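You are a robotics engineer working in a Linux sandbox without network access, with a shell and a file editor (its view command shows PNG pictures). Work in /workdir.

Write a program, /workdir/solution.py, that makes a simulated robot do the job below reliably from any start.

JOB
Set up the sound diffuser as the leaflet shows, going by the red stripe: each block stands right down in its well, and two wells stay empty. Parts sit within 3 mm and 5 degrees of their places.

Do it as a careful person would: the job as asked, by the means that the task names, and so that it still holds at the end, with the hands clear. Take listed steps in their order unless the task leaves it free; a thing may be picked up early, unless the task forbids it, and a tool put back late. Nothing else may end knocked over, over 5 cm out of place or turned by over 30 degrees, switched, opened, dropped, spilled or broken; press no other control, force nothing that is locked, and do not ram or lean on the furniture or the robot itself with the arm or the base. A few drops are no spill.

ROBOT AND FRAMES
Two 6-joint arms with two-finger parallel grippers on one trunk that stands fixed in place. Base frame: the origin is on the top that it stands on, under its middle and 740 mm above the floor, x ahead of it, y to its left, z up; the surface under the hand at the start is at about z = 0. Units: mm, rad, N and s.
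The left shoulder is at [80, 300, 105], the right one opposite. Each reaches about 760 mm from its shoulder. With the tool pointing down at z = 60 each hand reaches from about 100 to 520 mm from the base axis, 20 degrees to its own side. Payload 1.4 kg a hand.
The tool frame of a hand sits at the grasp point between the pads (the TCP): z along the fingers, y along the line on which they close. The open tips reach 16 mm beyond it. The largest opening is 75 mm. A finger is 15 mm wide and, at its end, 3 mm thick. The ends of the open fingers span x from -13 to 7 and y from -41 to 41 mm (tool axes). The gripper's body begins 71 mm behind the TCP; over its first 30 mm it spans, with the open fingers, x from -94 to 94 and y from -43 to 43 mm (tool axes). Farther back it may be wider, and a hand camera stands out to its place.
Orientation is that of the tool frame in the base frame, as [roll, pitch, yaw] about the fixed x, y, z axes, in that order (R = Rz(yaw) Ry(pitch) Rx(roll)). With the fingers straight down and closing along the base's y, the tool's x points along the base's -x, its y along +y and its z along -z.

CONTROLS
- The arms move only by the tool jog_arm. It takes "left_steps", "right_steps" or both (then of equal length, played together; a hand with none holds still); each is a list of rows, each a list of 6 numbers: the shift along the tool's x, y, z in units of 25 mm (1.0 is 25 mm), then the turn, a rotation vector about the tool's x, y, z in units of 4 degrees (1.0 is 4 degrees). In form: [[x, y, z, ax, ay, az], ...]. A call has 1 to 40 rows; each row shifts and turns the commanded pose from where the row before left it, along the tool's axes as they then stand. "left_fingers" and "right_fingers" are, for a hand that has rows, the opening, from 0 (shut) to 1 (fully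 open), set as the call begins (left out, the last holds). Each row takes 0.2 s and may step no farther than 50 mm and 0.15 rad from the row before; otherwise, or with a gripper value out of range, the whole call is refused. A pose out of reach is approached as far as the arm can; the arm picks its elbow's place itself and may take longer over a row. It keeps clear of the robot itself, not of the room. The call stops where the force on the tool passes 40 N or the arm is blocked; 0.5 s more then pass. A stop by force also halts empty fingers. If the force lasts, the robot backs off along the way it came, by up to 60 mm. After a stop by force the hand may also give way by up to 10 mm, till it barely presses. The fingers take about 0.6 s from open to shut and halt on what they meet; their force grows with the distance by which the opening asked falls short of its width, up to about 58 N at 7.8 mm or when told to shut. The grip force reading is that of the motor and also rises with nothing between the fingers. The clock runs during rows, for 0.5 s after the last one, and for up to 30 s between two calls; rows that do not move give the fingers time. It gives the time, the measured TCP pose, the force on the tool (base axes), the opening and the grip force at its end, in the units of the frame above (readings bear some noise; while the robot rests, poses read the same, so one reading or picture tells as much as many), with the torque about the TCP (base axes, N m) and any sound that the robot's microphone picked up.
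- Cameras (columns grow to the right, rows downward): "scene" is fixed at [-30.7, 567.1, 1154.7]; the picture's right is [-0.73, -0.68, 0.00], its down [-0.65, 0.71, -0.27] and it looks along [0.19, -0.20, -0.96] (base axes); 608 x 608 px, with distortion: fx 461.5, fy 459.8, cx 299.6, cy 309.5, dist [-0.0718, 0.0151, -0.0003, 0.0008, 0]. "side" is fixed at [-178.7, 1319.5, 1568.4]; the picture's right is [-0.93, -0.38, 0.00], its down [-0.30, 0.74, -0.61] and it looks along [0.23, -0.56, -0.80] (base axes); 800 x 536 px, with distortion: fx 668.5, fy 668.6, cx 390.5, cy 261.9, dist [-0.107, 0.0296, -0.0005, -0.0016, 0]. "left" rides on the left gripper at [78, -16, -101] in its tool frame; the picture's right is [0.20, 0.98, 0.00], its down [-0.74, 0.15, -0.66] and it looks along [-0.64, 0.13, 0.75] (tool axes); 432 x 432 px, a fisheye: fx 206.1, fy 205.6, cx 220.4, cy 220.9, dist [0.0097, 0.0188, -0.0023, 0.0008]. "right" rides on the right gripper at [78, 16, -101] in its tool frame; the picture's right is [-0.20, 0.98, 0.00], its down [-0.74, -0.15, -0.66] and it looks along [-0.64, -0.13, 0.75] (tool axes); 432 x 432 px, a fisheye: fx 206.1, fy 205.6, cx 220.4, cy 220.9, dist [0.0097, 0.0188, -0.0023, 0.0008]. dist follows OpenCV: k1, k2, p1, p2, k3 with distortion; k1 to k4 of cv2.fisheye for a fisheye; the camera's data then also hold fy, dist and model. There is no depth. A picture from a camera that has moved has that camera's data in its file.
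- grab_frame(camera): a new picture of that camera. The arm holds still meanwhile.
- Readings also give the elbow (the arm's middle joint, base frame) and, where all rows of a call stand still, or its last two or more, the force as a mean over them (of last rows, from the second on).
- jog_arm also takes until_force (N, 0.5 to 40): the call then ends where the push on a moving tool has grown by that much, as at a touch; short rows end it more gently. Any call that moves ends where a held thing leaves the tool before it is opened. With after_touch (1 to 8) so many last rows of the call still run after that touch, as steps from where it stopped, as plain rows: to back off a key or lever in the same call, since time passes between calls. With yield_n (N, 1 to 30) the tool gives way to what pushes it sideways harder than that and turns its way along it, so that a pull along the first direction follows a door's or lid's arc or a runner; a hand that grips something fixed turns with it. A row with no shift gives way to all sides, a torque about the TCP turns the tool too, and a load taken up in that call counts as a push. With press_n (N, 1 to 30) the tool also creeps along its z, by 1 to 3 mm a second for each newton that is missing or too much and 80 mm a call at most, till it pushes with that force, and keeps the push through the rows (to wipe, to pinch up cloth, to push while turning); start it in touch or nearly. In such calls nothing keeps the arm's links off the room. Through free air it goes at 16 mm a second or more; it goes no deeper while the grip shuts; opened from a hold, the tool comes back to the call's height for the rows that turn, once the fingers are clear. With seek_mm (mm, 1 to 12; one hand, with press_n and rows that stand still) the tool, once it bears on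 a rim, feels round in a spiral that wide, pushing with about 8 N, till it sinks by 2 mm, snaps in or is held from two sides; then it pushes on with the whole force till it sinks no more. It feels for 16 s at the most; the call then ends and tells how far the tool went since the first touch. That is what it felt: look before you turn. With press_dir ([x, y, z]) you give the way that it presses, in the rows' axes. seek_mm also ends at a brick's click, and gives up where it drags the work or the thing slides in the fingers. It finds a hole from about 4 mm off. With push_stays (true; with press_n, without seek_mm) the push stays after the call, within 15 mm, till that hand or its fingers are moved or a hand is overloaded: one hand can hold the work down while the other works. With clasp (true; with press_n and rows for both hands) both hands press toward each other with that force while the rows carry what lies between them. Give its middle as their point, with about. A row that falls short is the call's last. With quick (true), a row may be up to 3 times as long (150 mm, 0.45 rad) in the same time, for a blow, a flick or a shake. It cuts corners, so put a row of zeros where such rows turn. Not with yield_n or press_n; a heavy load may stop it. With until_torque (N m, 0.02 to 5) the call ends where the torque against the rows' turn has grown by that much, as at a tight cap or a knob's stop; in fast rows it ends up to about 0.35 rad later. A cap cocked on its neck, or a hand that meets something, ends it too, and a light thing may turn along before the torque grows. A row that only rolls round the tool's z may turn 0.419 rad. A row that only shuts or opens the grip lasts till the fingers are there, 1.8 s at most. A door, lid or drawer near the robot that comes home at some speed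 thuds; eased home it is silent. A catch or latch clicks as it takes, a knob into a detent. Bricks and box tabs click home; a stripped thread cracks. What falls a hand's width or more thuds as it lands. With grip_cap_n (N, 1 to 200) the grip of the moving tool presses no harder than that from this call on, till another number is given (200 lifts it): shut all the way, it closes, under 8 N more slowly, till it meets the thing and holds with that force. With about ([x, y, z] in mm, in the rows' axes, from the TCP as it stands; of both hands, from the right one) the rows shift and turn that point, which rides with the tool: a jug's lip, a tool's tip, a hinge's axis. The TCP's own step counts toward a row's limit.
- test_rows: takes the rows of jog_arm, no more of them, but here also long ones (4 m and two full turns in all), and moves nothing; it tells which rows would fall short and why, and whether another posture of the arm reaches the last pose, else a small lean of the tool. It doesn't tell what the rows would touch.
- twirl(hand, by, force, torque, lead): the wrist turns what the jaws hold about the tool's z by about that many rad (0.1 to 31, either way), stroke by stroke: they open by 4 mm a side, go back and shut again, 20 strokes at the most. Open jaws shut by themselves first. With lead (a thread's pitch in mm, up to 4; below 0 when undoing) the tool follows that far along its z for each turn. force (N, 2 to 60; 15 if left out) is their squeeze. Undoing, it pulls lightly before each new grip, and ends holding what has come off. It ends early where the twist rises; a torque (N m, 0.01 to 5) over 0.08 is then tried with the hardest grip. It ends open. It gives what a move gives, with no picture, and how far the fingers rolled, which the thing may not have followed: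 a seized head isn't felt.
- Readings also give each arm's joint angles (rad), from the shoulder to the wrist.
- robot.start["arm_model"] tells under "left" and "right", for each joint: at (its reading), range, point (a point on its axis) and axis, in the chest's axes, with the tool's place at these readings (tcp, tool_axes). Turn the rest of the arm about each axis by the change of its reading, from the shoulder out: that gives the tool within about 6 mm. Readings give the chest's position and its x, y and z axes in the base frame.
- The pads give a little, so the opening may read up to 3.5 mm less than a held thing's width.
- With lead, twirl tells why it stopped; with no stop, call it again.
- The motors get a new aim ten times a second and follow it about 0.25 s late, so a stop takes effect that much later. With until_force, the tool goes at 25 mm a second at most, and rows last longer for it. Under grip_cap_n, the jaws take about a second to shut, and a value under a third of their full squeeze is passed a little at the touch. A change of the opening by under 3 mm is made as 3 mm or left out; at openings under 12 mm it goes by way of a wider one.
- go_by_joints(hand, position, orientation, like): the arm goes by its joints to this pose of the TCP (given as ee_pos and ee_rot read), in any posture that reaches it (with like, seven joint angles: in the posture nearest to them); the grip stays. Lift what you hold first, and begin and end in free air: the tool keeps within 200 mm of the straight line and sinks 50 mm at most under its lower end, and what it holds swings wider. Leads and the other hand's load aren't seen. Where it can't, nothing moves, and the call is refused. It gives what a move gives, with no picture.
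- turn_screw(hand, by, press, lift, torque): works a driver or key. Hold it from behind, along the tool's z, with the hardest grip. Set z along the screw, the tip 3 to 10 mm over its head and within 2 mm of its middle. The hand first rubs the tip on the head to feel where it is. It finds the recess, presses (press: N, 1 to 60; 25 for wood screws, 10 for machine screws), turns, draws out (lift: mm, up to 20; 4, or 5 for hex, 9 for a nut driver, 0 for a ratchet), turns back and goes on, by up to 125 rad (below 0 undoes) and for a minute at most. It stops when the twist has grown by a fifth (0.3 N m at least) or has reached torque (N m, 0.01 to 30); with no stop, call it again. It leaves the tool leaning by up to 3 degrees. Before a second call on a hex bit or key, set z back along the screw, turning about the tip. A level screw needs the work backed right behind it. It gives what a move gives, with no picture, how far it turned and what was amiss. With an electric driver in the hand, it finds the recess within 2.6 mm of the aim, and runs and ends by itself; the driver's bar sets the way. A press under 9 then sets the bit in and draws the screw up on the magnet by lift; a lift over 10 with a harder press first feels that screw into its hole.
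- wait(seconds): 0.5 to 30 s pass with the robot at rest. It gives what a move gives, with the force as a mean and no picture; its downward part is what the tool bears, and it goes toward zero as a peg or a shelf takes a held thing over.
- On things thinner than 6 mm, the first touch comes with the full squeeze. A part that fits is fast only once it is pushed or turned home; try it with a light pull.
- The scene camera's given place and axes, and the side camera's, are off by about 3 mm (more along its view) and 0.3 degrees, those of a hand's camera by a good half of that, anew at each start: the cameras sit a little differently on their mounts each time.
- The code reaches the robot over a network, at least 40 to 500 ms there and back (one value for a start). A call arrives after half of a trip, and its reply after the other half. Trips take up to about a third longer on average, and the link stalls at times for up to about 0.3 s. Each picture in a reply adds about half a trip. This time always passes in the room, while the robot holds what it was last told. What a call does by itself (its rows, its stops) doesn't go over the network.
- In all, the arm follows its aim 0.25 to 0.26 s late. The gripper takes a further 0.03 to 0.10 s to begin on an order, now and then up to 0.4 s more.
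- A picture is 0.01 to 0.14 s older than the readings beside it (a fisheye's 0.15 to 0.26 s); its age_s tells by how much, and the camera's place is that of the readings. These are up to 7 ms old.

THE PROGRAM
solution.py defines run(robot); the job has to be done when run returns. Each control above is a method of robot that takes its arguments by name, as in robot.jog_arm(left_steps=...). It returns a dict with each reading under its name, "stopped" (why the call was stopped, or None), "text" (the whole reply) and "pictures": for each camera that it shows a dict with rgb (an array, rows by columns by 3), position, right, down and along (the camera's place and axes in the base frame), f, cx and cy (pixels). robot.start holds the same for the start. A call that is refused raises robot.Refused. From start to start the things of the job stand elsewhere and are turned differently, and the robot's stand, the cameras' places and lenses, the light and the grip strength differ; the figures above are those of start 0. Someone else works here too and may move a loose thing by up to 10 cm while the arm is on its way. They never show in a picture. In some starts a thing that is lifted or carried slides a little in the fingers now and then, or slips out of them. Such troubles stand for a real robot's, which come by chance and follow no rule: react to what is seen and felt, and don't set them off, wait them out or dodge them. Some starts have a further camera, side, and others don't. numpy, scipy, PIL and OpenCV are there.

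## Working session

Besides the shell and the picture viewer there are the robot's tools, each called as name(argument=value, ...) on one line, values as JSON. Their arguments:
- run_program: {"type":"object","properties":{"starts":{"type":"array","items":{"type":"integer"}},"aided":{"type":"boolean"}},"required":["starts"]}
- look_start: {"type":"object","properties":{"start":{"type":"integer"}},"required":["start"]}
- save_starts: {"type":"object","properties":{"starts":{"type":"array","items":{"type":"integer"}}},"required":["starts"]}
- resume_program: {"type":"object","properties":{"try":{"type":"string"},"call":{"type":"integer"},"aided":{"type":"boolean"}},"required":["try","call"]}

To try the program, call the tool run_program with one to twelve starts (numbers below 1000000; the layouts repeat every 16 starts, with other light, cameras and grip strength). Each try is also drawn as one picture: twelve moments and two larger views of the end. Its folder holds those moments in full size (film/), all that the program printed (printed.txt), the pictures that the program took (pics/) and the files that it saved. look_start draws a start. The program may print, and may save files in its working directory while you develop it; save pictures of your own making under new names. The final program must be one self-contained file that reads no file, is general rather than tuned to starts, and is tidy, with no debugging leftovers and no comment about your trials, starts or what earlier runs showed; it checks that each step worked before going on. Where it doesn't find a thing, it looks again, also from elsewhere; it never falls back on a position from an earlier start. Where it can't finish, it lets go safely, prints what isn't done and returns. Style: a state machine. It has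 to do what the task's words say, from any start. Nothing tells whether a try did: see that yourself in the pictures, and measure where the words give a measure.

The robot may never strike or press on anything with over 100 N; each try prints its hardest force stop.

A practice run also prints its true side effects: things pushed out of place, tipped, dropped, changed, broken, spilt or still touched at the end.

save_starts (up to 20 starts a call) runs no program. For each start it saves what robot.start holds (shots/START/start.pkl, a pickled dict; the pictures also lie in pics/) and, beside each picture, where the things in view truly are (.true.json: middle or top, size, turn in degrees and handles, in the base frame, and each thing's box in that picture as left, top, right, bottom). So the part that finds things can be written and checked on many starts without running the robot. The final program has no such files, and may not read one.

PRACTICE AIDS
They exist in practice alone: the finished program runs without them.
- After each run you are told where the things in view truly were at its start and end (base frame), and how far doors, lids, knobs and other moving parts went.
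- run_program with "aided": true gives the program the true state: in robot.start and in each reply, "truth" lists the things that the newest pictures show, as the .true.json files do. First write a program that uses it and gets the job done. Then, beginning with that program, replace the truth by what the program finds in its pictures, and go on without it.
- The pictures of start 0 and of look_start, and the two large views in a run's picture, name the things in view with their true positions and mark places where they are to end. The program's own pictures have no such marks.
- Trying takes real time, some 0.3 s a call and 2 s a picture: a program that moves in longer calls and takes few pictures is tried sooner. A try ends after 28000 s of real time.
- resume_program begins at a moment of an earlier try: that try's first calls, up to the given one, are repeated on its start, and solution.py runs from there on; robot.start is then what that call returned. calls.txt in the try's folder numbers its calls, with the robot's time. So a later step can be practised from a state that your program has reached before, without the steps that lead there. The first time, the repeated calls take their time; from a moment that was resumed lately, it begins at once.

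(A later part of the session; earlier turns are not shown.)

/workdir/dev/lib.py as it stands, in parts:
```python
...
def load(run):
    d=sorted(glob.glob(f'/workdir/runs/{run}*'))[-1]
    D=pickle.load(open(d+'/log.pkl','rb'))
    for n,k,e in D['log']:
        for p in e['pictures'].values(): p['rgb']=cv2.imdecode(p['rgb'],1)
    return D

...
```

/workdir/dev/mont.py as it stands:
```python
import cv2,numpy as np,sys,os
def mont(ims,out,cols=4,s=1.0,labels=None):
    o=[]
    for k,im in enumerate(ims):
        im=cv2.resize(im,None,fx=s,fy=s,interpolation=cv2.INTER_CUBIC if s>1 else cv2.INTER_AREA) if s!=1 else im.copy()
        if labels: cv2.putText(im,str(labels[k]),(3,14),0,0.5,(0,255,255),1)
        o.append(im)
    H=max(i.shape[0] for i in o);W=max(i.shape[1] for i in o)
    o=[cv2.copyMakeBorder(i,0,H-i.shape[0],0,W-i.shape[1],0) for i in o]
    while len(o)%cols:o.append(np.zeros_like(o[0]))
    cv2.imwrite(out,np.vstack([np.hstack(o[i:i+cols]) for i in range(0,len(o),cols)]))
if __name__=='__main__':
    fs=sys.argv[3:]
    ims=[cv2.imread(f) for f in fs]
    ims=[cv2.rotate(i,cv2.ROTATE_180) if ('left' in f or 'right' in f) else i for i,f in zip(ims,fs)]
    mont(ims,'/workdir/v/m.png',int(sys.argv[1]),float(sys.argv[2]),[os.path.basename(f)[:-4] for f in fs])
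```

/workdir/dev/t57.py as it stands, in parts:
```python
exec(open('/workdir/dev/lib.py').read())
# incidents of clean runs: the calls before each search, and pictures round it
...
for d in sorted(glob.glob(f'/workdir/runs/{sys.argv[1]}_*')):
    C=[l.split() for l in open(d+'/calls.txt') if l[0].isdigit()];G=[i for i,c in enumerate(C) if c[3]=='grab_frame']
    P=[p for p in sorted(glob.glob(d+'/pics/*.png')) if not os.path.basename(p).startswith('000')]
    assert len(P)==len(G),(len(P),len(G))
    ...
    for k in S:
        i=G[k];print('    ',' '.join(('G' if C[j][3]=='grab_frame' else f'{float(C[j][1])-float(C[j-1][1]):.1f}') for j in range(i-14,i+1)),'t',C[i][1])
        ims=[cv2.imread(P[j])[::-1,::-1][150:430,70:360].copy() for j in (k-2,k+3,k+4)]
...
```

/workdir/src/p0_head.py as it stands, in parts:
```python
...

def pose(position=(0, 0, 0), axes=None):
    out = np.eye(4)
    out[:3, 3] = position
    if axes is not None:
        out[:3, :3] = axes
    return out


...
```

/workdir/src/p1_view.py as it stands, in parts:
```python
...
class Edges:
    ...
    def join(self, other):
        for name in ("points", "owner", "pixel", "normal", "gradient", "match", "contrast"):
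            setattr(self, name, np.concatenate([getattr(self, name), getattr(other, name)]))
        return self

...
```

View /workdir/v/a.png

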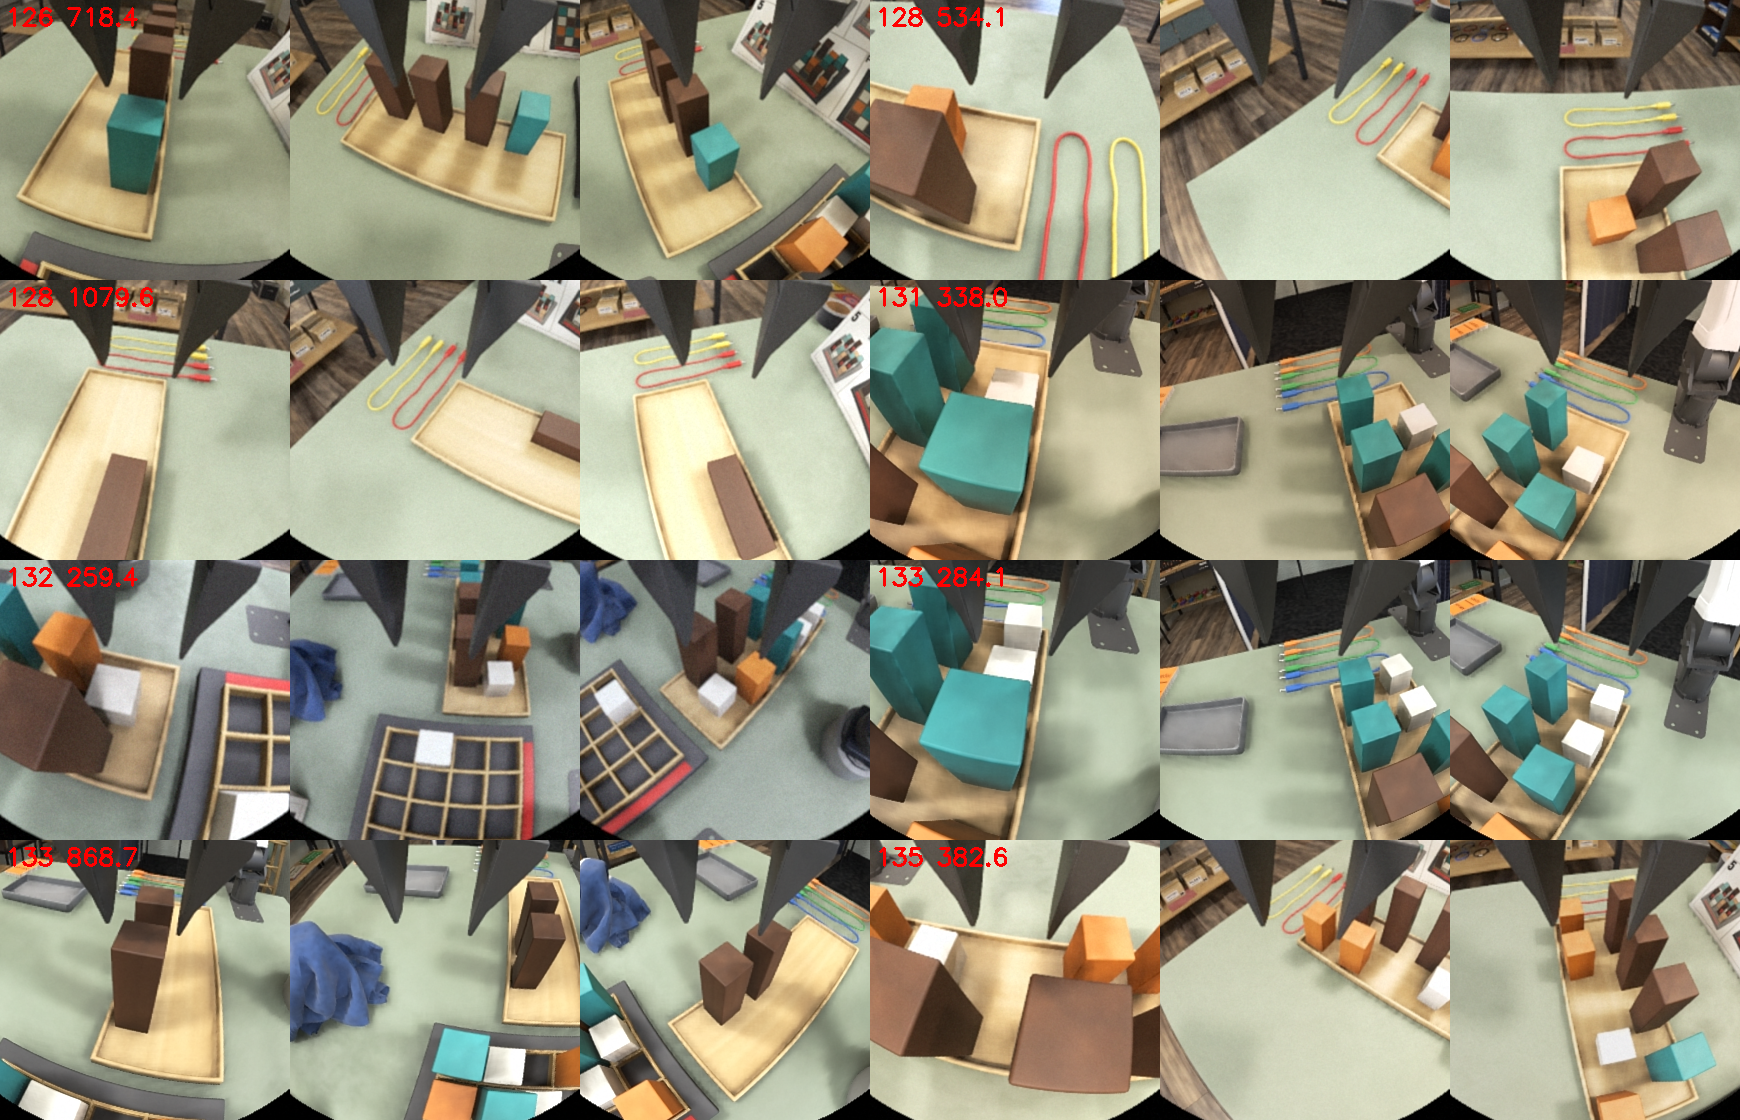

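```bash
cd /workdir && cat > dev/t58.py <<'EOF'
exec(open('/workdir/dev/lib.py').read())
d='/workdir/runs/025_start128'
C=[l.split() for l in open(d+'/calls.txt') if l[0].isdigit()];G=[i for i,c in enumerate(C) if c[3]=='grab_frame']
P=[p for p in sorted(glob.glob(d+'/pics/*.png')) if not os.path.basename(p).startswith('000')]
print(' '.join((f'G{C[j][1]}' if C[j][3]=='grab_frame' else f'{float(C[j][1])-float(C[j-1][1]):.1f}') for j in range(len(C)) if 940<float(C[j][1])<1095))
ims=[]
for p,i in zip(P,G):
    if 950<float(C[i][1])<1095 and 'left' in p:
        j=json.load(open(p[:-3]+'json'));print(C[i][1],j['position'],j['along'])
        if j['along'][1]>.3:
            im=cv2.imread(p)[::-1,::-1].copy();cv2.putText(im,C[i][1],(5,25),0,.8,(0,0,255),2);ims.append(im)
for f in ('09_949s','10_1092s'):
    im=cv2.imread(d+f'/film/{f}.png');h,w=im.shape[:2];ims.append(cv2.resize(im[int(.35*h):int(.65*h),int(.15*w):int(.45*w)],(432,432),interpolation=cv2.INTER_CUBIC))
while len(ims)%4: ims.append(0*ims[0])
cv2.imwrite('/workdir/v/a.png',np.vstack([np.hstack(ims[i:i+4]) for i in range(0,len(ims),4)]))
EOF
python3 dev/t58.py
```

```text
4.3 G943.6 2.0 3.6 G949.2 4.4 1.4 3.4 G958.5 2.7 8.7 G970.0 3.7 1.3 3.4 1.4 8.3 G988.2 5.0 G993.2 4.2 G997.4 4.1 G1001.5 2.0 3.8 G1007.4 3.2 G1010.6 4.4 1.4 3.4 G1019.9 2.6 6.8 G1029.3 3.5 3.8 1.9 8.4 G1046.9 1.9 1.6 1.6 3.5 G1055.6 4.2 1.4 3.3 G1064.7 2.1 7.3 G1074.2 5.2 G1079.5 G1079.6 8.6 3.2 G1091.4 G1091.5
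958.5 [88.3, 206.5, 229.6] [0.8755, 0.0552, -0.4801]
970.0 [265.6, 558.8, 207.8] [-0.1624, 0.9304, -0.3285]
988.2 [78.1, 335.4, 288.9] [0.95, 0.0823, -0.301]
993.2 [75.6, 359.8, 293.1] [0.9583, 0.0896, -0.2715]
997.4 [64.0, 331.9, 282.8] [0.9731, 0.0846, -0.2147]
1001.5 [82.2, 335.8, 294.9] [0.9414, 0.0782, -0.3283]
1007.4 [81.9, 337.4, 223.9] [0.9453, 0.0794, -0.3163]
1010.6 [81.2, 335.9, 224.1] [0.9453, 0.0767, -0.3172]
1019.9 [81.7, 336.8, 235.3] [0.946, 0.0748, -0.3153]
1029.3 [230.7, 102.0, 216.5] [0.141, -0.9469, -0.2889]
1046.9 [155.8, 292.5, 328.0] [0.9424, 0.0625, -0.3286]
1055.6 [157.2, 293.2, 211.7] [0.9428, 0.0634, -0.3273]
1064.7 [157.2, 293.6, 224.0] [0.9471, 0.061, -0.3152]
1074.2 [248.1, 503.5, 233.1] [-0.0274, 0.8534, -0.5207]
1079.5 [63.1, 558.2, 284.9] [-0.0739, 0.8234, -0.5627]
1091.4 [177.9, 72.5, 285.5] [0.4432, -0.6708, -0.5947]
```

View /workdir/v/a.png

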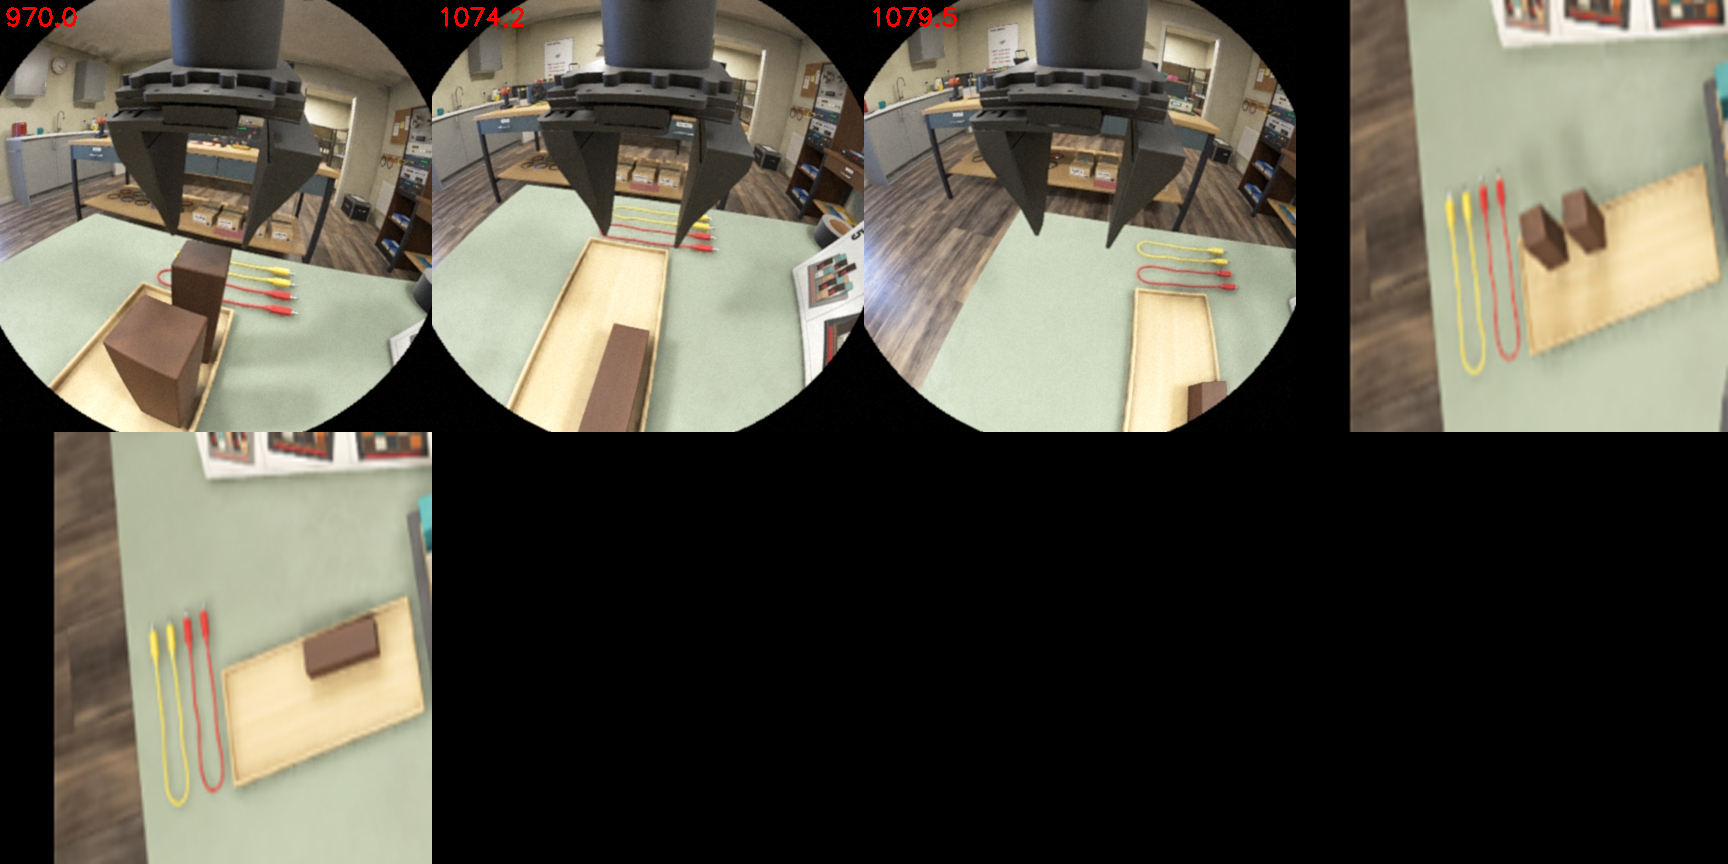

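```bash
cd /workdir && md5sum solution.py runs/025_start124/solution.py && wc -l solution.py src/*.py && grep -n "TRAVEL_GAP" src/*.py
```

```text
d1127e9324701581709968ec5f0a8a14  solution.py
d1127e9324701581709968ec5f0a8a14  runs/025_start124/solution.py
  2179 solution.py
   217 src/p0_head.py
   418 src/p1_view.py
   420 src/p2_find.py
    97 src/p3_kin.py
   161 src/p4_arm.py
   199 src/p5_plan.py
   160 src/p6_world.py
   507 src/p7_job.py
  4358 total
src/p5_plan.py:8:TRAVEL_GAP, LEAST_GAP = 15.0, 2.0
src/p5_plan.py:129:            if gap >= TRAVEL_GAP:
```

```bash
cd /workdir && cat src/p5*.py
```

```text
# ---------------------------------------------------------------- planning

CAMERA_CASE = pose((80, -16, -104), turn((-0.6, -0.49, 1.3)))
PICK_OPENING, RELEASE_OPENING = 48.0, 46.0
HOVER = 42.0
TRAVEL_GAP, LEAST_GAP = 15.0, 2.0

# Ways to hold a block, by its end or from its side: the fingers' lean from its axis, the grasp
# point's depth below its end, and that point's setback from the axis.
GRASPS = np.array([*itertools.product(range(-28, 90, 4), (3, 9, 15), (0, 7)),
                   *itertools.product(range(40, 91, 5), (18, 30, 60), (7, 13, 19)),
                   *itertools.product(range(-85, -39, 5), (18, 30, 60), (-7, -13, -19))]
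                  ) * (DEG, 1, 1)
GRASP_MERIT = (0.1 * np.minimum(GRASPS[:, 1] - 15, 0) - 0.015 * np.square(GRASPS[:, 2])
               - np.minimum(12 * np.square(GRASPS[:, 0] - 10 * DEG), 8))


def grasp_poses(kind):
    """The tool's pose in a block, for each grasp."""
    return np.array([pose((-setback, 0, max(0, LENGTH[kind] / 2 - depth)), tool_axes(0, lean))
                     for lean, depth, setback in GRASPS])


def hand_cloud(opening):
    """Points on the fingers, the gripper's body and the camera (tool frame)."""
    parts = [box_skin((-94, -43, -101), (8, 43, -71), 11),
             box_skin((-80, -36, -200), (-8, 36, -110), 24),
             apply(CAMERA_CASE, box_skin((-17, -14, -12), (17, 14, 12), 9))]
    for z in np.arange(FINGER_TIP, -71, -7):
        back = np.interp(z, (-58, FINGER_TIP), (-92, -4))
        thickness = np.interp(z, (-54, -36, FINGER_TIP), (24, 21, 3))
        section = box_skin((back, opening / 2, z), (7, opening / 2 + thickness, z), 11)
        parts += [section, section * (1, -1, 1)]
    return np.vstack(parts)


def clearance(tools, cloud, bodies, enough=25.0):
    """For each tool pose, the gap between a cloud that it carries and the table or any body."""
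    points = cloud @ tools[:, :3, :3].transpose(0, 2, 1) + tools[:, None, :3, 3]
    gaps = np.minimum(points[..., 2], enough)
    low, high = points.min(1), points.max(1)
    for body in bodies:
        corners = body.corners()
        start, end = corners.min(0) - enough, corners.max(0) + enough
        for k in np.flatnonzero(((high > start) & (low < end)).all(1)):
            near = ((points[k] > start) & (points[k] < end)).all(1)
            gaps[k, near] = np.minimum(gaps[k, near], body.distance(points[k, near]))
    return gaps.min(1)


def raised(tools, height):
    """Tool poses drawn back from a grasp: upwards, but along the faces that the fingers hold."""
    across = tools[..., :3, 1]
    up = (0, 0, 1) - across * across[..., 2:]
    out = tools.copy()
    out[..., :3, 3] += height * up / (norm(up)[..., None] + 1e-9)
    return out


class Planner:
    """Finds grasps and clear paths for an arm. Merits are zero at best and -inf if impossible."""

    def __init__(self, calibration):
        self.calibration, self.kin = calibration, calibration.kin
        self.failures = []  # tool poses that have been tried in vain

    def possible(self, joints, spare=1.0):
        """Whether the joints are in their ranges and the hand camera is clear of the arm."""
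        frames = self.kin.frames(np.nan_to_num(joints))
        camera, shoulder, elbow = (
            frames[..., link, :3, :3] @ point + frames[..., link, :3, 3] for link, point in
            ((5, apply(self.kin.tool, self.calibration.mount[:3, 3])),
             (1, self.kin.points[1]), (1, self.kin.points[2])))
        clear = self.kin.slack(joints) > 0.01 + 0.03 * spare
        for end, least in ((self.kin.base, 77.0), (elbow, 53.0)):
            link, offset = end - shoulder, camera - shoulder
            share = np.clip((offset * link).sum(-1) / (link * link).sum(-1), 0, 1)
            clear &= norm(offset - share[..., None] * link) > least + 5 * spare
        return clear & (joints[..., 2] < 2.7 - 0.05 * spare)

    def bearing(self, point):
        return np.arctan2(*(point - self.kin.base)[1::-1])

    def eased(self, tool, pivot=(0, 0, 0), spare=1.0):
        """Joints for a pose, leant outwards about the pivot as far as need be; None if in vain."""
        point = apply(tool, pivot)
        axis = turn((0, 0, self.bearing(point))) @ (0, -1, 0)
        leans = np.tile(np.eye(4), (46, 1, 1))
        leans[:, :3, :3] = turn(np.outer(np.arange(46) * 1.5 * DEG, axis))
        joints = self.calibration.joints(pose(point) @ leans @ pose(-point) @ tool)
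        possible = np.flatnonzero(self.possible(joints, spare))
        return joints[possible[0]] if len(possible) else None

    def posture(self, radius, bearing, z, lean=10 * DEG):
        place = self.kin.base + turn((0, 0, bearing)) @ (radius, 0, z)
        return self.eased(pose(place, tool_axes(bearing, lean)))

    def column(self, joints, pivot, top):
        """Joints that take the pivot straight up to the height top, or as far as it goes."""
        tool, path = self.calibration.tool(joints), [joints]
        rise = max(0.0, top - apply(tool, pivot)[2])
        for height in np.linspace(0, rise, int(np.ceil(rise / 10)) + 1)[1:]:
            joints = self.eased(shifted(tool, (0, 0, height)), pivot, 0.5)
            if joints is None:
                break
            path.append(joints)

    def line(self, joints, goal, pivot):
        """Joints that take the pivot straight to where a pose has it; None if the arm can't."""
        way = apply(self.calibration.tool(joints), pivot) - apply(goal, pivot)
        path = [self.eased(shifted(goal, share * way), pivot, 0)
                for share in np.linspace(1, 0, int(norm(way) / 6) + 2)[1:]]
        return None if any(step is None for step in path) else np.array([joints] + path)

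    def route(self, start, goal, cloud, pivot, bodies):
        """Legs up, across and down between two postures, as low as is safe; None if none is."""
        best, best_gap = None, 4.0
        for top in np.arange(40, 290, 15):
            up, down = self.column(start, pivot, top), self.column(goal, pivot, top)[::-1]
            across = np.linspace(up[-1], down[0], int(norm(up[-1] - down[0]) / 0.04) + 2)
            if not self.possible(across[2:-1], 0).all():
                continue
            gap = clearance(self.calibration.tool(across), cloud, bodies).min()
            if gap > best_gap:
                best, best_gap = [leg for leg in (up, across, down) if len(leg) > 1], gap
            if gap >= TRAVEL_GAP:
                break
        return best

    def rate(self, tools, bodies, opening, rise):
        """The merit of each pose: how well the hand fits there and can rise straight from it."""
        flat = tools.reshape(-1, 4, 4)
        merit, joints = np.full(len(flat), -np.inf), self.calibration.joints(flat)
        possible = self.possible(joints) & self.possible(self.calibration.joints(raised(flat, 25)))
        flat, joints = flat[possible], joints[possible]
        gaps = clearance(flat, hand_cloud(opening), bodies, LEAST_GAP + 10) - LEAST_GAP
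        flaws = 25 - 8 * np.sqrt(np.abs(gaps)) + np.abs(joints[:, 5])
        flaws += 10 * np.maximum(0.2 - self.kin.slack(joints), 0)
        for height in np.linspace(25, rise, 5)[1:]:
            flaws += 3 * ~self.possible(self.calibration.joints(raised(flat, height)))
        for failure in self.failures:
            change = (flat - failure) / (0.5, 0.5, 0.5, 30)
            flaws += 10 * np.exp(-np.square(change).sum((1, 2)))
        merit[possible] = np.where(gaps > 0, -flaws, -np.inf)
        return merit.reshape(tools.shape[:-2])

    def rate_grasps(self, block, bodies, opening, rise):
        """For each grasp, its merit from the best side of the block, and the tool's pose there."""
        tools = (block.pose @ SYMMETRIES)[:, None] @ grasp_poses(block.kind)
        merit = self.rate(tools, bodies, opening, rise)
        fits = np.isfinite(merit)
        eyes = (raised(tools[fits], HOVER) @ CAMERA_CASE)[:, :3, 3]
        sight = np.linspace(eyes, tools[fits][:, :3, 3], 14)[:-2]
        hidden = np.min([body.distance(sight).min(0) for body in bodies], 0) < 4
        merit[fits] -= 5 * hidden
        return merit.max(0) + GRASP_MERIT, tools[merit.argmax(0), np.arange(len(GRASPS))]

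    def rate_wells(self, world, wells, but=None):
        """The merit of each grasp at each of these wells."""
        return np.array([self.rate_grasps(world.block_in(well), world.bodies(but), RELEASE_OPENING,
                                          world.rise(well))[0] for well in wells])

    def rate_pick(self, world, block):
        return self.rate_grasps(block, world.obstacles(but=block), PICK_OPENING, HOVER)

    def parking_places(self, world, kind):
        """Blocks that stand or lie, turned this way and that, on the freest spots of the table."""
        bearings = np.repeat(np.arange(-58, 131, 8) * DEG, 4)
        spots = self.kin.base + np.resize((210, 260, 310, 360), (len(bearings), 1)) * np.transpose(
            [np.cos(bearings), np.sin(bearings), 0 * bearings])
        room = np.min([np.minimum(world.table.room_at(spots), 110)]
                      + [body.distance(spots) for body in world.bodies()], 0)
        room -= 0.05 * np.abs(norm(spots - self.kin.base) - 260)
        places, half = [], LENGTH[kind] / 2
        for _ in range(2):
            k = room.argmax()
            for yaw in bearings[k] + np.arange(0, 180, 30) * DEG:
                if room[k] > SIDE + 10 and yaw < bearings[k] + 80 * DEG:
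                    places.append(level_pose(*spots[k, :2], half, yaw))
                if room[k] > half + 20:
                    places.append(level_pose(*spots[k, :2], SIDE / 2, yaw) @ LYING)
            room[norm(spots - spots[k]) < 120] = 0
        return [make_block(kind, place) for place in places]

    def detours(self, world, block):
        """Places where a block can be set down and taken again in another way.

        Returns these, the merit of the best way on from each, and that of each grasp.
        """
        places = self.parking_places(world, block.kind)
        worth = self.rate_wells(world, world.open_wells(block.kind), but=block).max(0)
        merits = np.reshape([self.rate_pick(world, place)[0] for place in places], (-1, len(worth)))
        for _ in range(3):
            onward = (merits + worth).max(1) - 10
            worth = np.vstack([worth, merits + onward[:, None]]).max(0)
        return places, onward, worth
```

```bash
cd /workdir && cat src/p7*.py
```

```text
# ---------------------------------------------------------------- the job

class Stuck(Exception):
    """The job can't go on."""


# Where the hand looks at a point from: ahead of it, left of it, height, heading and lean.
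CALIBRATION_POSES = [(0, 0, 170, 0, 5), (0, -170, 190, 50, 0), (110, 0, 170, 0, 0),
                     (0, 0, 165, -80, -25), (20, 0, 255, 10, 28), (-40, 50, 205, 18, 25),
                     (0, 30, 165, 95, -25), (-50, 200, 190, -45, 0)]
CLOSE_UP_POSES = [(20, 110, 195, -35, 0), (0, 0, 195, 0, 0), (20, -110, 195, 35, 0)]
SEARCH_SPOTS = [(radius, bearing * DEG) for radius in (230, 400) for bearing in range(-75, 101, 25)]
GAUGE_STEPS = [(0, 25, 10), (0, -25, 10), (25, 0, 5), (-25, 0, 5)]

# Offsets from a well's middle, ahead and left, for one try after another. They favour the near
# side, because the wrist gives way outwards when a block meets a rim.
FEELING_STEPS = [(-0.5, 0), (-2.5, 0), (-0.5, -2), (1.5, 0), (-0.5, 2), (-4.5, 0), (3.5, 0)]
ABOVE_RIM = RIM_Z + 4 - FLOOR_Z


class Job:
    """The state machine. Each state does one step, checks it and returns the next state."""

    def __init__(self, robot):
        self.robot = robot
        self.arm = Arm(robot, "left")
        self.calibration = self.arm.calibration
        self.planner = Planner(self.calibration)
        self.world = World()
        self.tries = collections.Counter()
        self.readings = []  # of the leaflet
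        self.lost = []  # points where something has gone amiss
        self.examined = []  # blocks that have just been seen from several sides
        self.block = self.grasp = None  # the block to be taken, and the tool's pose in it
        self.held = None  # the block in the tool's frame
        self.well = None  # where it is to go; None to set it down on the table
        self.place = self.seat = None  # its pose there, in the base frame and in the diffuser's
        self.misses = 0

    def run(self):
        state = self.withdraw
        while state:
            try:
                state = state()
            except Stuck as trouble:
                print("Stopped:", trouble)
                state = self.give_up

    # -- moving and looking

    def attempt(self, what, limit):
        key = what, len(self.world.seated)
        self.tries[key] += 1
        if self.tries[key] > limit:
            raise Stuck("could not " + what)

    def load(self):
        return [self.held.at(self.arm.tool @ self.held.pose)] if self.held else []

    def holding(self):
        return SIDE - 6 < self.arm.opening < SIDE + 3

    def pivot(self):
        return foot_of(self.held) if self.held else np.zeros(3)

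    def travel(self, joints, high=False):
        """Goes over all that is known to a posture; with high, over any block that may be there."""
        if joints is None:
            return False
        world, cloud = self.world, hand_cloud(self.arm.opening)
        if self.held:
            cloud = np.vstack([cloud, self.held.skin()])
        wary = high or world.missing(self.load())
        bodies = world.bodies() + [TRUNK, UNKNOWN if wary else world.table]
        legs = self.planner.route(self.arm.joints, joints, cloud, self.pivot(), bodies)
        if legs is None or not self.arm.follow(legs, 36):
            return False
        return self.arm.trim()

    def slide(self, goal, pace=12, free=True):
        """Goes straight to a pose, downwards in stages; returns by how much it fell short."""
        path = self.planner.line(self.arm.joints, goal, self.pivot())
        if path is None:
            return np.inf
        stages = int(max(0, (self.arm.tool - goal)[2, 3]) / 38) + 1
        marks = np.unique(np.linspace(0, len(path) - 1, stages + 1).round().astype(int))
        for first, last in zip(marks, marks[1:]):
            went = self.arm.follow([path[first:last + 1]], pace, 1.2, settle=last == marks[-1])
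            if not went or self.arm.short_of(path[last]) > 10:
                break
        short = self.arm.short_of(path[-1])
        if free and short < 6:
            self.arm.trim()
        return short

    def lookout(self, radius, bearing):
        z = 200 if self.held is None else 145 + LENGTH[self.held.kind]
        return self.planner.posture(np.clip(radius + 50, 200, 470), bearing, z)

    def spot_of(self, point):
        return norm((point - self.arm.kin.base)[:2]), self.planner.bearing(point)

    def look(self):
        view = self.arm.look()
        view.measure_light(self.world.bodies())
        return view

    def overview(self):
        """The scene camera's view, put together from pictures with the arm swung to either side."""
        whole, close_views = None, []
        side = np.sign(self.planner.bearing(self.arm.tool[:3, 3]) + 0.1)
        for bearing in (15 + 75 * side, 15 - 75 * side):
            self.travel(self.lookout(300, bearing * DEG), high=True)
            if self.calibration.sightings:
                close_views.append(self.look())
            view = View(self.robot.grab_frame(camera="scene")["pictures"]["scene"])
            view.mask_balls(self.arm.kin.outline(self.arm.joints))
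            whole = whole or view
            fresh = view.usable > whole.usable
            whole.rgb[fresh], whole.usable[fresh] = view.rgb[fresh], 1
        whole.measure_light(self.world.bodies())
        self.world.table = Table(whole, close_views, self.world.bodies())
        return whole

    def views_of(self, spots):
        for spot in spots:
            if self.travel(self.lookout(*spot), high=True):
                yield self.look()

    def views_about(self, point, places):
        """Views from places that are given from a point, facing away from the arm's base."""
        radius, bearing = self.spot_of(point)
        facing = level_pose(*self.arm.kin.base, bearing) @ pose((np.clip(radius, 190, 480), 0, 0))
        for *place, heading, lean in places:
            tool = facing @ pose(place, tool_axes(heading * DEG, lean * DEG))
            if self.travel(self.planner.eased(tool), high=True):
                yield self.look()

    def views_round(self, point):
        """Ever wider views in search of something that was last seen at a point."""
        yield self.look()
        yield from self.views_of([self.spot_of(point)])
        yield self.overview()
        bearing = self.planner.bearing(point)
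        yield from self.views_of(sorted(SEARCH_SPOTS, key=lambda spot: abs(spot[1] - bearing)))

    def suspects(self):
        """Points where a missing block may be, from ever wider views."""
        while self.lost:
            yield self.lost.pop()
        for view in itertools.chain([self.world.table.view], self.views_of(SEARCH_SPOTS)):
            for kind in self.world.missing():
                yield from self.world.stray([view], kind).spots()[:2]

    # -- states: getting ready

    def withdraw(self):
        """Draws both hands in and swings the right arm out of the left one's way."""
        for arm, radius, bearing in ((Arm(self.robot, "right"), 270, -70), (self.arm, 200, 75)):
            planner = Planner(arm.calibration)
            stops = [arm.joints] + [planner.posture(radius, b * DEG, 200) for b in (0, bearing)]
            if not arm.follow([np.linspace(a, b, 20) for a, b in zip(stops, stops[1:])], 36):
                raise Stuck("could not draw the " + arm.hand + " arm in")
        return self.find_frame

    def find_frame(self):
        """Finds the frame at the start, and again whenever it may have been moved."""
        world = self.world
        if world.frame:
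            views = self.views_round(world.frame.centre)
        else:
            views = itertools.chain([self.overview()], self.views_of(SEARCH_SPOTS))
        for view in views:
            if world.find_frame(view, self.load()):
                return self.carry if self.held else self.search if world.plan else self.calibrate
        self.attempt("find the frame", 1)
        return self.find_frame

    def calibrate(self):
        self.attempt("calibrate the arm on the frame", 3)
        world, calibration = self.world, self.calibration
        misfit = 0
        for view in self.views_about(world.frame.centre, CALIBRATION_POSES):
            if world.match_frame(view, [], calibration.doubt(self.arm.joints),
                                 24 if calibration.sightings else 45):
                misfit = calibration.learn(self.arm.joints, view.pose)
                self.readings.append(read_leaflet(view))
        frame = find_frame(self.overview(), [], [])
        moved = frame is not None and frame.offset(world.frame) > 4
        if len(calibration.sightings) >= 6 and misfit < 4 and not moved:
            return self.read_plan
        calibration.forget()
        world.frame = frame
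        return self.calibrate if frame else self.find_frame

    def read_plan(self):
        """Takes the plan once two pictures of the leaflet agree on it."""
        def more_readings():
            for bearing, lean in itertools.product(range(-5, 60, 9), (25, 12)):
                posture = self.planner.posture(210, bearing * DEG, 190, lean * DEG)
                if self.travel(posture, high=True):
                    yield read_leaflet(self.look())

        plans = []
        for plan, leaflet in itertools.chain(self.readings, more_readings()):
            if plan and plan in plans:
                self.world.plan, self.world.leaflet = plan, leaflet
                return self.survey
            plans.append(plan)
        raise Stuck("could not read the leaflet")

    def survey(self):
        """Finds the trays and the blocks, and looks at each block from close by."""
        world = self.world
        world.trays = find_trays(world.table.view, world.frame)
        world.take_stock(world.table.view)
        blocks = sorted(world.loose, key=lambda block: -block.centre[1])
        for view in self.views_of(self.spot_of(block.centre) for block in blocks
                                  if not block.seen_close and block in world.loose):
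            world.take_stock(view)
        world.loose = [block for block in world.loose if block.seen_close]
        world.table.note_clutter(world.bodies())
        return self.search if world.missing() else self.choose

    def search(self):
        """Looks from several sides where something has gone amiss, then wherever a block may be."""
        self.attempt("find the next block", 10)
        world, tried = self.world, []
        self.overview()
        for point in self.suspects():
            if any(norm((point - other)[:2]) < 70 for other in tried):
                continue
            tried.append(point)
            views = list(self.views_about(point, CLOSE_UP_POSES))
            if world.frame.distance(point * (1, 1, 0)) < 30:
                views = [view for view in views if world.track_frame(view) is not None]
                if not views:
                    self.lost.append(point)
                    return self.find_frame
                world.check_seats(views, world.seated)
            if views:
                self.examined += world.examine(views, point)
            if not (self.lost or world.missing()):
                break
        world.table.note_clutter(world.bodies())
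        return self.choose

    # -- states: taking a block

    def wanted(self):
        """The blocks of which one has to be taken next."""
        world = self.world
        return world.astray()[:1] or [block for block in world.loose if block.kind == world.due()]

    def choose(self):
        """Picks the next block of the leaflet's current step, its well and the grasp."""
        world, blocks = self.world, self.wanted()
        if world.due() is None:
            return self.inspect
        if not blocks:
            self.attempt(f"find another {world.due()} block", 1)
            return self.search
        self.attempt(f"set the next {world.due()} block", 20)
        if blocks[0].kind != world.due() or len(world.astray()) > 1:
            return self.rearrange
        wells = world.open_wells(world.due())
        picks, tools = zip(*(self.planner.rate_pick(world, block) for block in blocks))
        places = self.planner.rate_wells(world, wells, but=blocks[0] if len(blocks) == 1 else None)
        if not (np.isfinite(places).any() or world.astray()):
            raise Stuck(f"the hand can't get at the next {world.due()} block's well")
        merit = np.array(picks)[:, None] + places
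        pairs = zip(*linear_sum_assignment(np.maximum(merit.max(2), -100), maximize=True))
        b, w = max(pairs, key=lambda pair: merit[pair].max())
        if merit[b, w].max() < (-28 if tilt_of(blocks[b].pose) > 10 * DEG else -100):
            return self.rearrange
        self.block, self.well = blocks[b], wells[w]
        self.grasp = inverse(self.block.pose) @ tools[b][merit[b, w].argmax()]
        return self.approach

    def rearrange(self):
        """Picks a block to set down on the table: a wanted one, else one that is in its way."""
        world, blocks = self.world, self.wanted()
        skin = np.vstack([block.skin() for block in blocks])
        gaps = {block: block.distance(skin).min() for block in world.loose if block not in blocks}
        for block in blocks + sorted((b for b in gaps if gaps[b] < 90), key=gaps.get):
            merit, tools = self.planner.rate_pick(world, block)
            if np.isfinite(merit).any():
                merit += np.maximum(self.planner.detours(world, block)[2], -1000)
                self.block, self.well = block, None
                self.grasp = inverse(block.pose) @ tools[merit.argmax()]
                return self.approach
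        raise Stuck(f"the hand can't get at the next {blocks[0].kind} block")

    def approach(self):
        """Goes over the block and makes sure that it is where it is thought to be."""
        world, block = self.world, self.block
        planned = block.pose @ self.grasp
        self.arm.fingers(PICK_OPENING)
        if not self.travel(self.planner.eased(raised(planned, HOVER))):
            return self.missed
        count = len(world.loose)
        blocks = [b for b in world.near(block.centre, 130) if b is block or b not in self.examined]
        fitting, _ = world.confirm([self.look()], blocks)
        if len(world.loose) < count or block not in fitting + self.examined:
            return self.missed
        change = twist_between(planned, block.pose @ self.grasp)
        return self.take if norm(change[:3]) < 7 and norm(change[3:]) < 6 * DEG else self.choose

    def take(self):
        goal = self.block.pose @ self.grasp
        poised = any(self.slide(raised(goal, HOVER - 5)) < 5 for _ in range(3))
        if poised and self.slide(goal) < 8:
            self.arm.fingers(0)
            if self.holding():
                self.world.loose.remove(self.block)
                sides = inverse(self.arm.tool) @ self.block.pose @ SYMMETRIES
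                self.held = self.block.at(gripped(max(sides, key=lambda T: 3 * T[1, 1] - T[2, 2])))
                self.misses, self.examined = 0, []
                return self.carry
            self.arm.fingers(PICK_OPENING)
        self.slide(raised(goal, HOVER))
        return self.missed

    def missed(self):
        self.planner.failures.append(self.block.pose @ self.grasp)
        self.lost.append(self.block.centre)
        return self.search

    def dropped(self):
        self.lost.append(self.load()[0].centre)
        self.held = None
        self.arm.fingers(PICK_OPENING)
        return self.search

    # -- states: setting a block down

    def target(self, height):
        """The tool's pose with the held block this high over its place."""
        return shifted(self.place @ inverse(self.held.pose), (0, 0, height))

    def bring(self, height):
        """Brings the block this high over its place, or as high as the arm can hold it there."""
        postures = (self.planner.eased(self.target(h), self.pivot())
                    for h in np.arange(height, ABOVE_RIM, -6))
        arrived = self.travel(next((joints for joints in postures if joints is not None), None))
        if not self.holding():
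            return self.dropped
        if arrived:
            return self.gauge
        self.planner.failures.append(self.target(0))
        self.misses += 1
        return self.find_frame

    def carry(self):
        """Brings the block over its well, or over another one that suits the way it is held."""
        self.attempt("set the held block down", 30)
        world = self.world
        if self.well and self.misses < len(FEELING_STEPS):
            for well in [self.well] + world.open_wells(self.held.kind):
                places = world.block_in(well).pose @ SYMMETRIES
                merit = self.planner.rate(places @ inverse(self.held.pose), world.bodies(),
                                          RELEASE_OPENING, world.rise(well))
                if np.isfinite(merit).any():
                    place = places[merit.argmax()]
                    facing = turn((0, 0, self.planner.bearing(place[:3, 3])))
                    self.place = shifted(place, facing[:, :2] @ FEELING_STEPS[self.misses])
                    self.well, self.seat = well, inverse(world.frame.pose) @ self.place
                    return self.bring(world.rise(well))
        return self.park

    def park(self):
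        """Brings the block over a free spot of the table, from where it can be taken better."""
        blocks, onward, _ = self.planner.detours(self.world, self.held)
        places = np.reshape([block.pose @ SYMMETRIES for block in blocks], (-1, 4, 4))
        merit = self.planner.rate(places @ inverse(self.held.pose), self.world.obstacles(),
                                  RELEASE_OPENING, HOVER)
        if not np.isfinite(merit).any():
            raise Stuck("there is no room to set a block down")
        merit += np.repeat(np.maximum(onward, -1000), len(SYMMETRIES))
        self.well, self.place = None, places[merit.argmax()]
        return self.bring(25)

    def aim(self, view):
        """Takes the block's place from where this view has the frame; False if that has gone."""
        frame = self.world.track_frame(view, self.load())
        if frame is not None:
            self.place = frame @ self.seat
        return frame is not None

    def gauge(self):
        """Sees how the block sits in the fingers. Two views have to agree on any slide."""
        opinions, start = [self.held], self.arm.tool
        for step in GAUGE_STEPS:
            view = self.look()
            if not self.holding():
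                return self.dropped
            seen = match_load(view, self.held, self.arm.tool, self.world.bodies())
            if self.well and not self.aim(view):
                return self.find_frame
            if min(seen.offset(other) for other in opinions) < 3:
                break
            opinions.append(seen)
            self.slide(shifted(start, step))
        self.held = seen
        if len(opinions) == 1:
            return self.align if self.well else self.set_down
        self.misses = min(self.misses, 1)
        return self.carry

    def align(self):
        """Steers the block down between its neighbours till it hangs just over its well."""
        for tolerance in np.arange(1.0, 3.5, 0.3):
            off = foot_of(self.load()[0]) - foot_of(self.held.at(self.place))
            if norm(off[:2]) < tolerance and off[2] < ABOVE_RIM + 5:
                return self.insert
            short = self.slide(self.target(off[2] if norm(off[:2]) > 3 else ABOVE_RIM))
            if not self.holding():
                return self.dropped
            if short > 6 or not (self.aim(self.look()) or self.misses):
                break
        self.misses += 1
        return self.carry

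    def insert(self):
        short = self.slide(self.target(-1.5), pace=5, free=False)
        if not self.holding():
            return self.dropped
        self.misses += 1
        return self.release if short < 6 + self.misses / 2 else self.carry

    def let_go(self):
        self.arm.fingers(RELEASE_OPENING)
        above, self.held = self.target(30), None
        self.slide(above, pace=16)

    def release(self):
        """Lets go in the well and sees that the block stays right down in it."""
        self.let_go()
        world, view = self.world, self.look()
        world.seated.append(self.well)
        if world.track_frame(view) is not None:
            world.check_seats([view], [self.well])
        if self.well in world.seated:
            return self.choose
        self.lost.append(self.place[:3, 3])
        return self.search

    def set_down(self):
        short = self.slide(self.target(-2), pace=6, free=False)
        if not self.holding():
            return self.dropped
        if short > 12:
            self.planner.failures.append(self.target(0))
            return self.carry
        self.world.loose.append(self.held.at(self.place))
        self.let_go()
        if not self.world.confirm([self.look()], self.world.loose[-1:])[0]:
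            self.lost.append(self.place[:3, 3])
        if self.misses >= len(FEELING_STEPS):
            self.lost.append(self.world.frame.centre)
        return self.search if self.lost else self.choose

    # -- states: the end

    def inspect(self):
        """Looks over the whole diffuser from several sides."""
        self.attempt("check the finished diffuser", 3)
        world = self.world
        views = [view for view in self.views_about(world.frame.centre, CLOSE_UP_POSES)
                 if world.track_frame(view) is not None]
        if not views:
            return self.find_frame
        world.check_seats(views, world.seated)
        if world.due() is None:
            return self.finish
        self.lost.append(world.frame.centre)
        return self.search

    def give_up(self):
        """Puts a held block back where it came from or, failing that, down where it is."""
        if self.held:
            self.place = self.block.pose @ self.grasp @ self.held.pose
            if not self.travel(self.planner.eased(self.target(25), self.pivot())):
                load = self.load()[0]
                self.place = shifted(load.pose, (0, 0, -load.corners()[:, 2].min()))
            self.slide(self.target(0), pace=6, free=False)
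            self.place = self.load()[0].pose
            self.let_go()
        return self.finish

    def finish(self):
        """Takes the hand clear and says how the job stands."""
        world = self.world
        self.travel(self.lookout(200, 80 * DEG), high=True)
        if not world.plan:
            print("Not done: no block has been set.")
        for row, col in sorted(set(world.plan) - set(world.seated)):
            print(f"Not done: the {world.plan[row, col]} block in row {row + 1} from the stripe,",
                  f"well {col + 1} from the left.")
        if world.plan and world.due() is None:
            print(f"Done: all {len(world.seated)} blocks stand in their wells.")


def run(robot):
    Job(robot).run()
```

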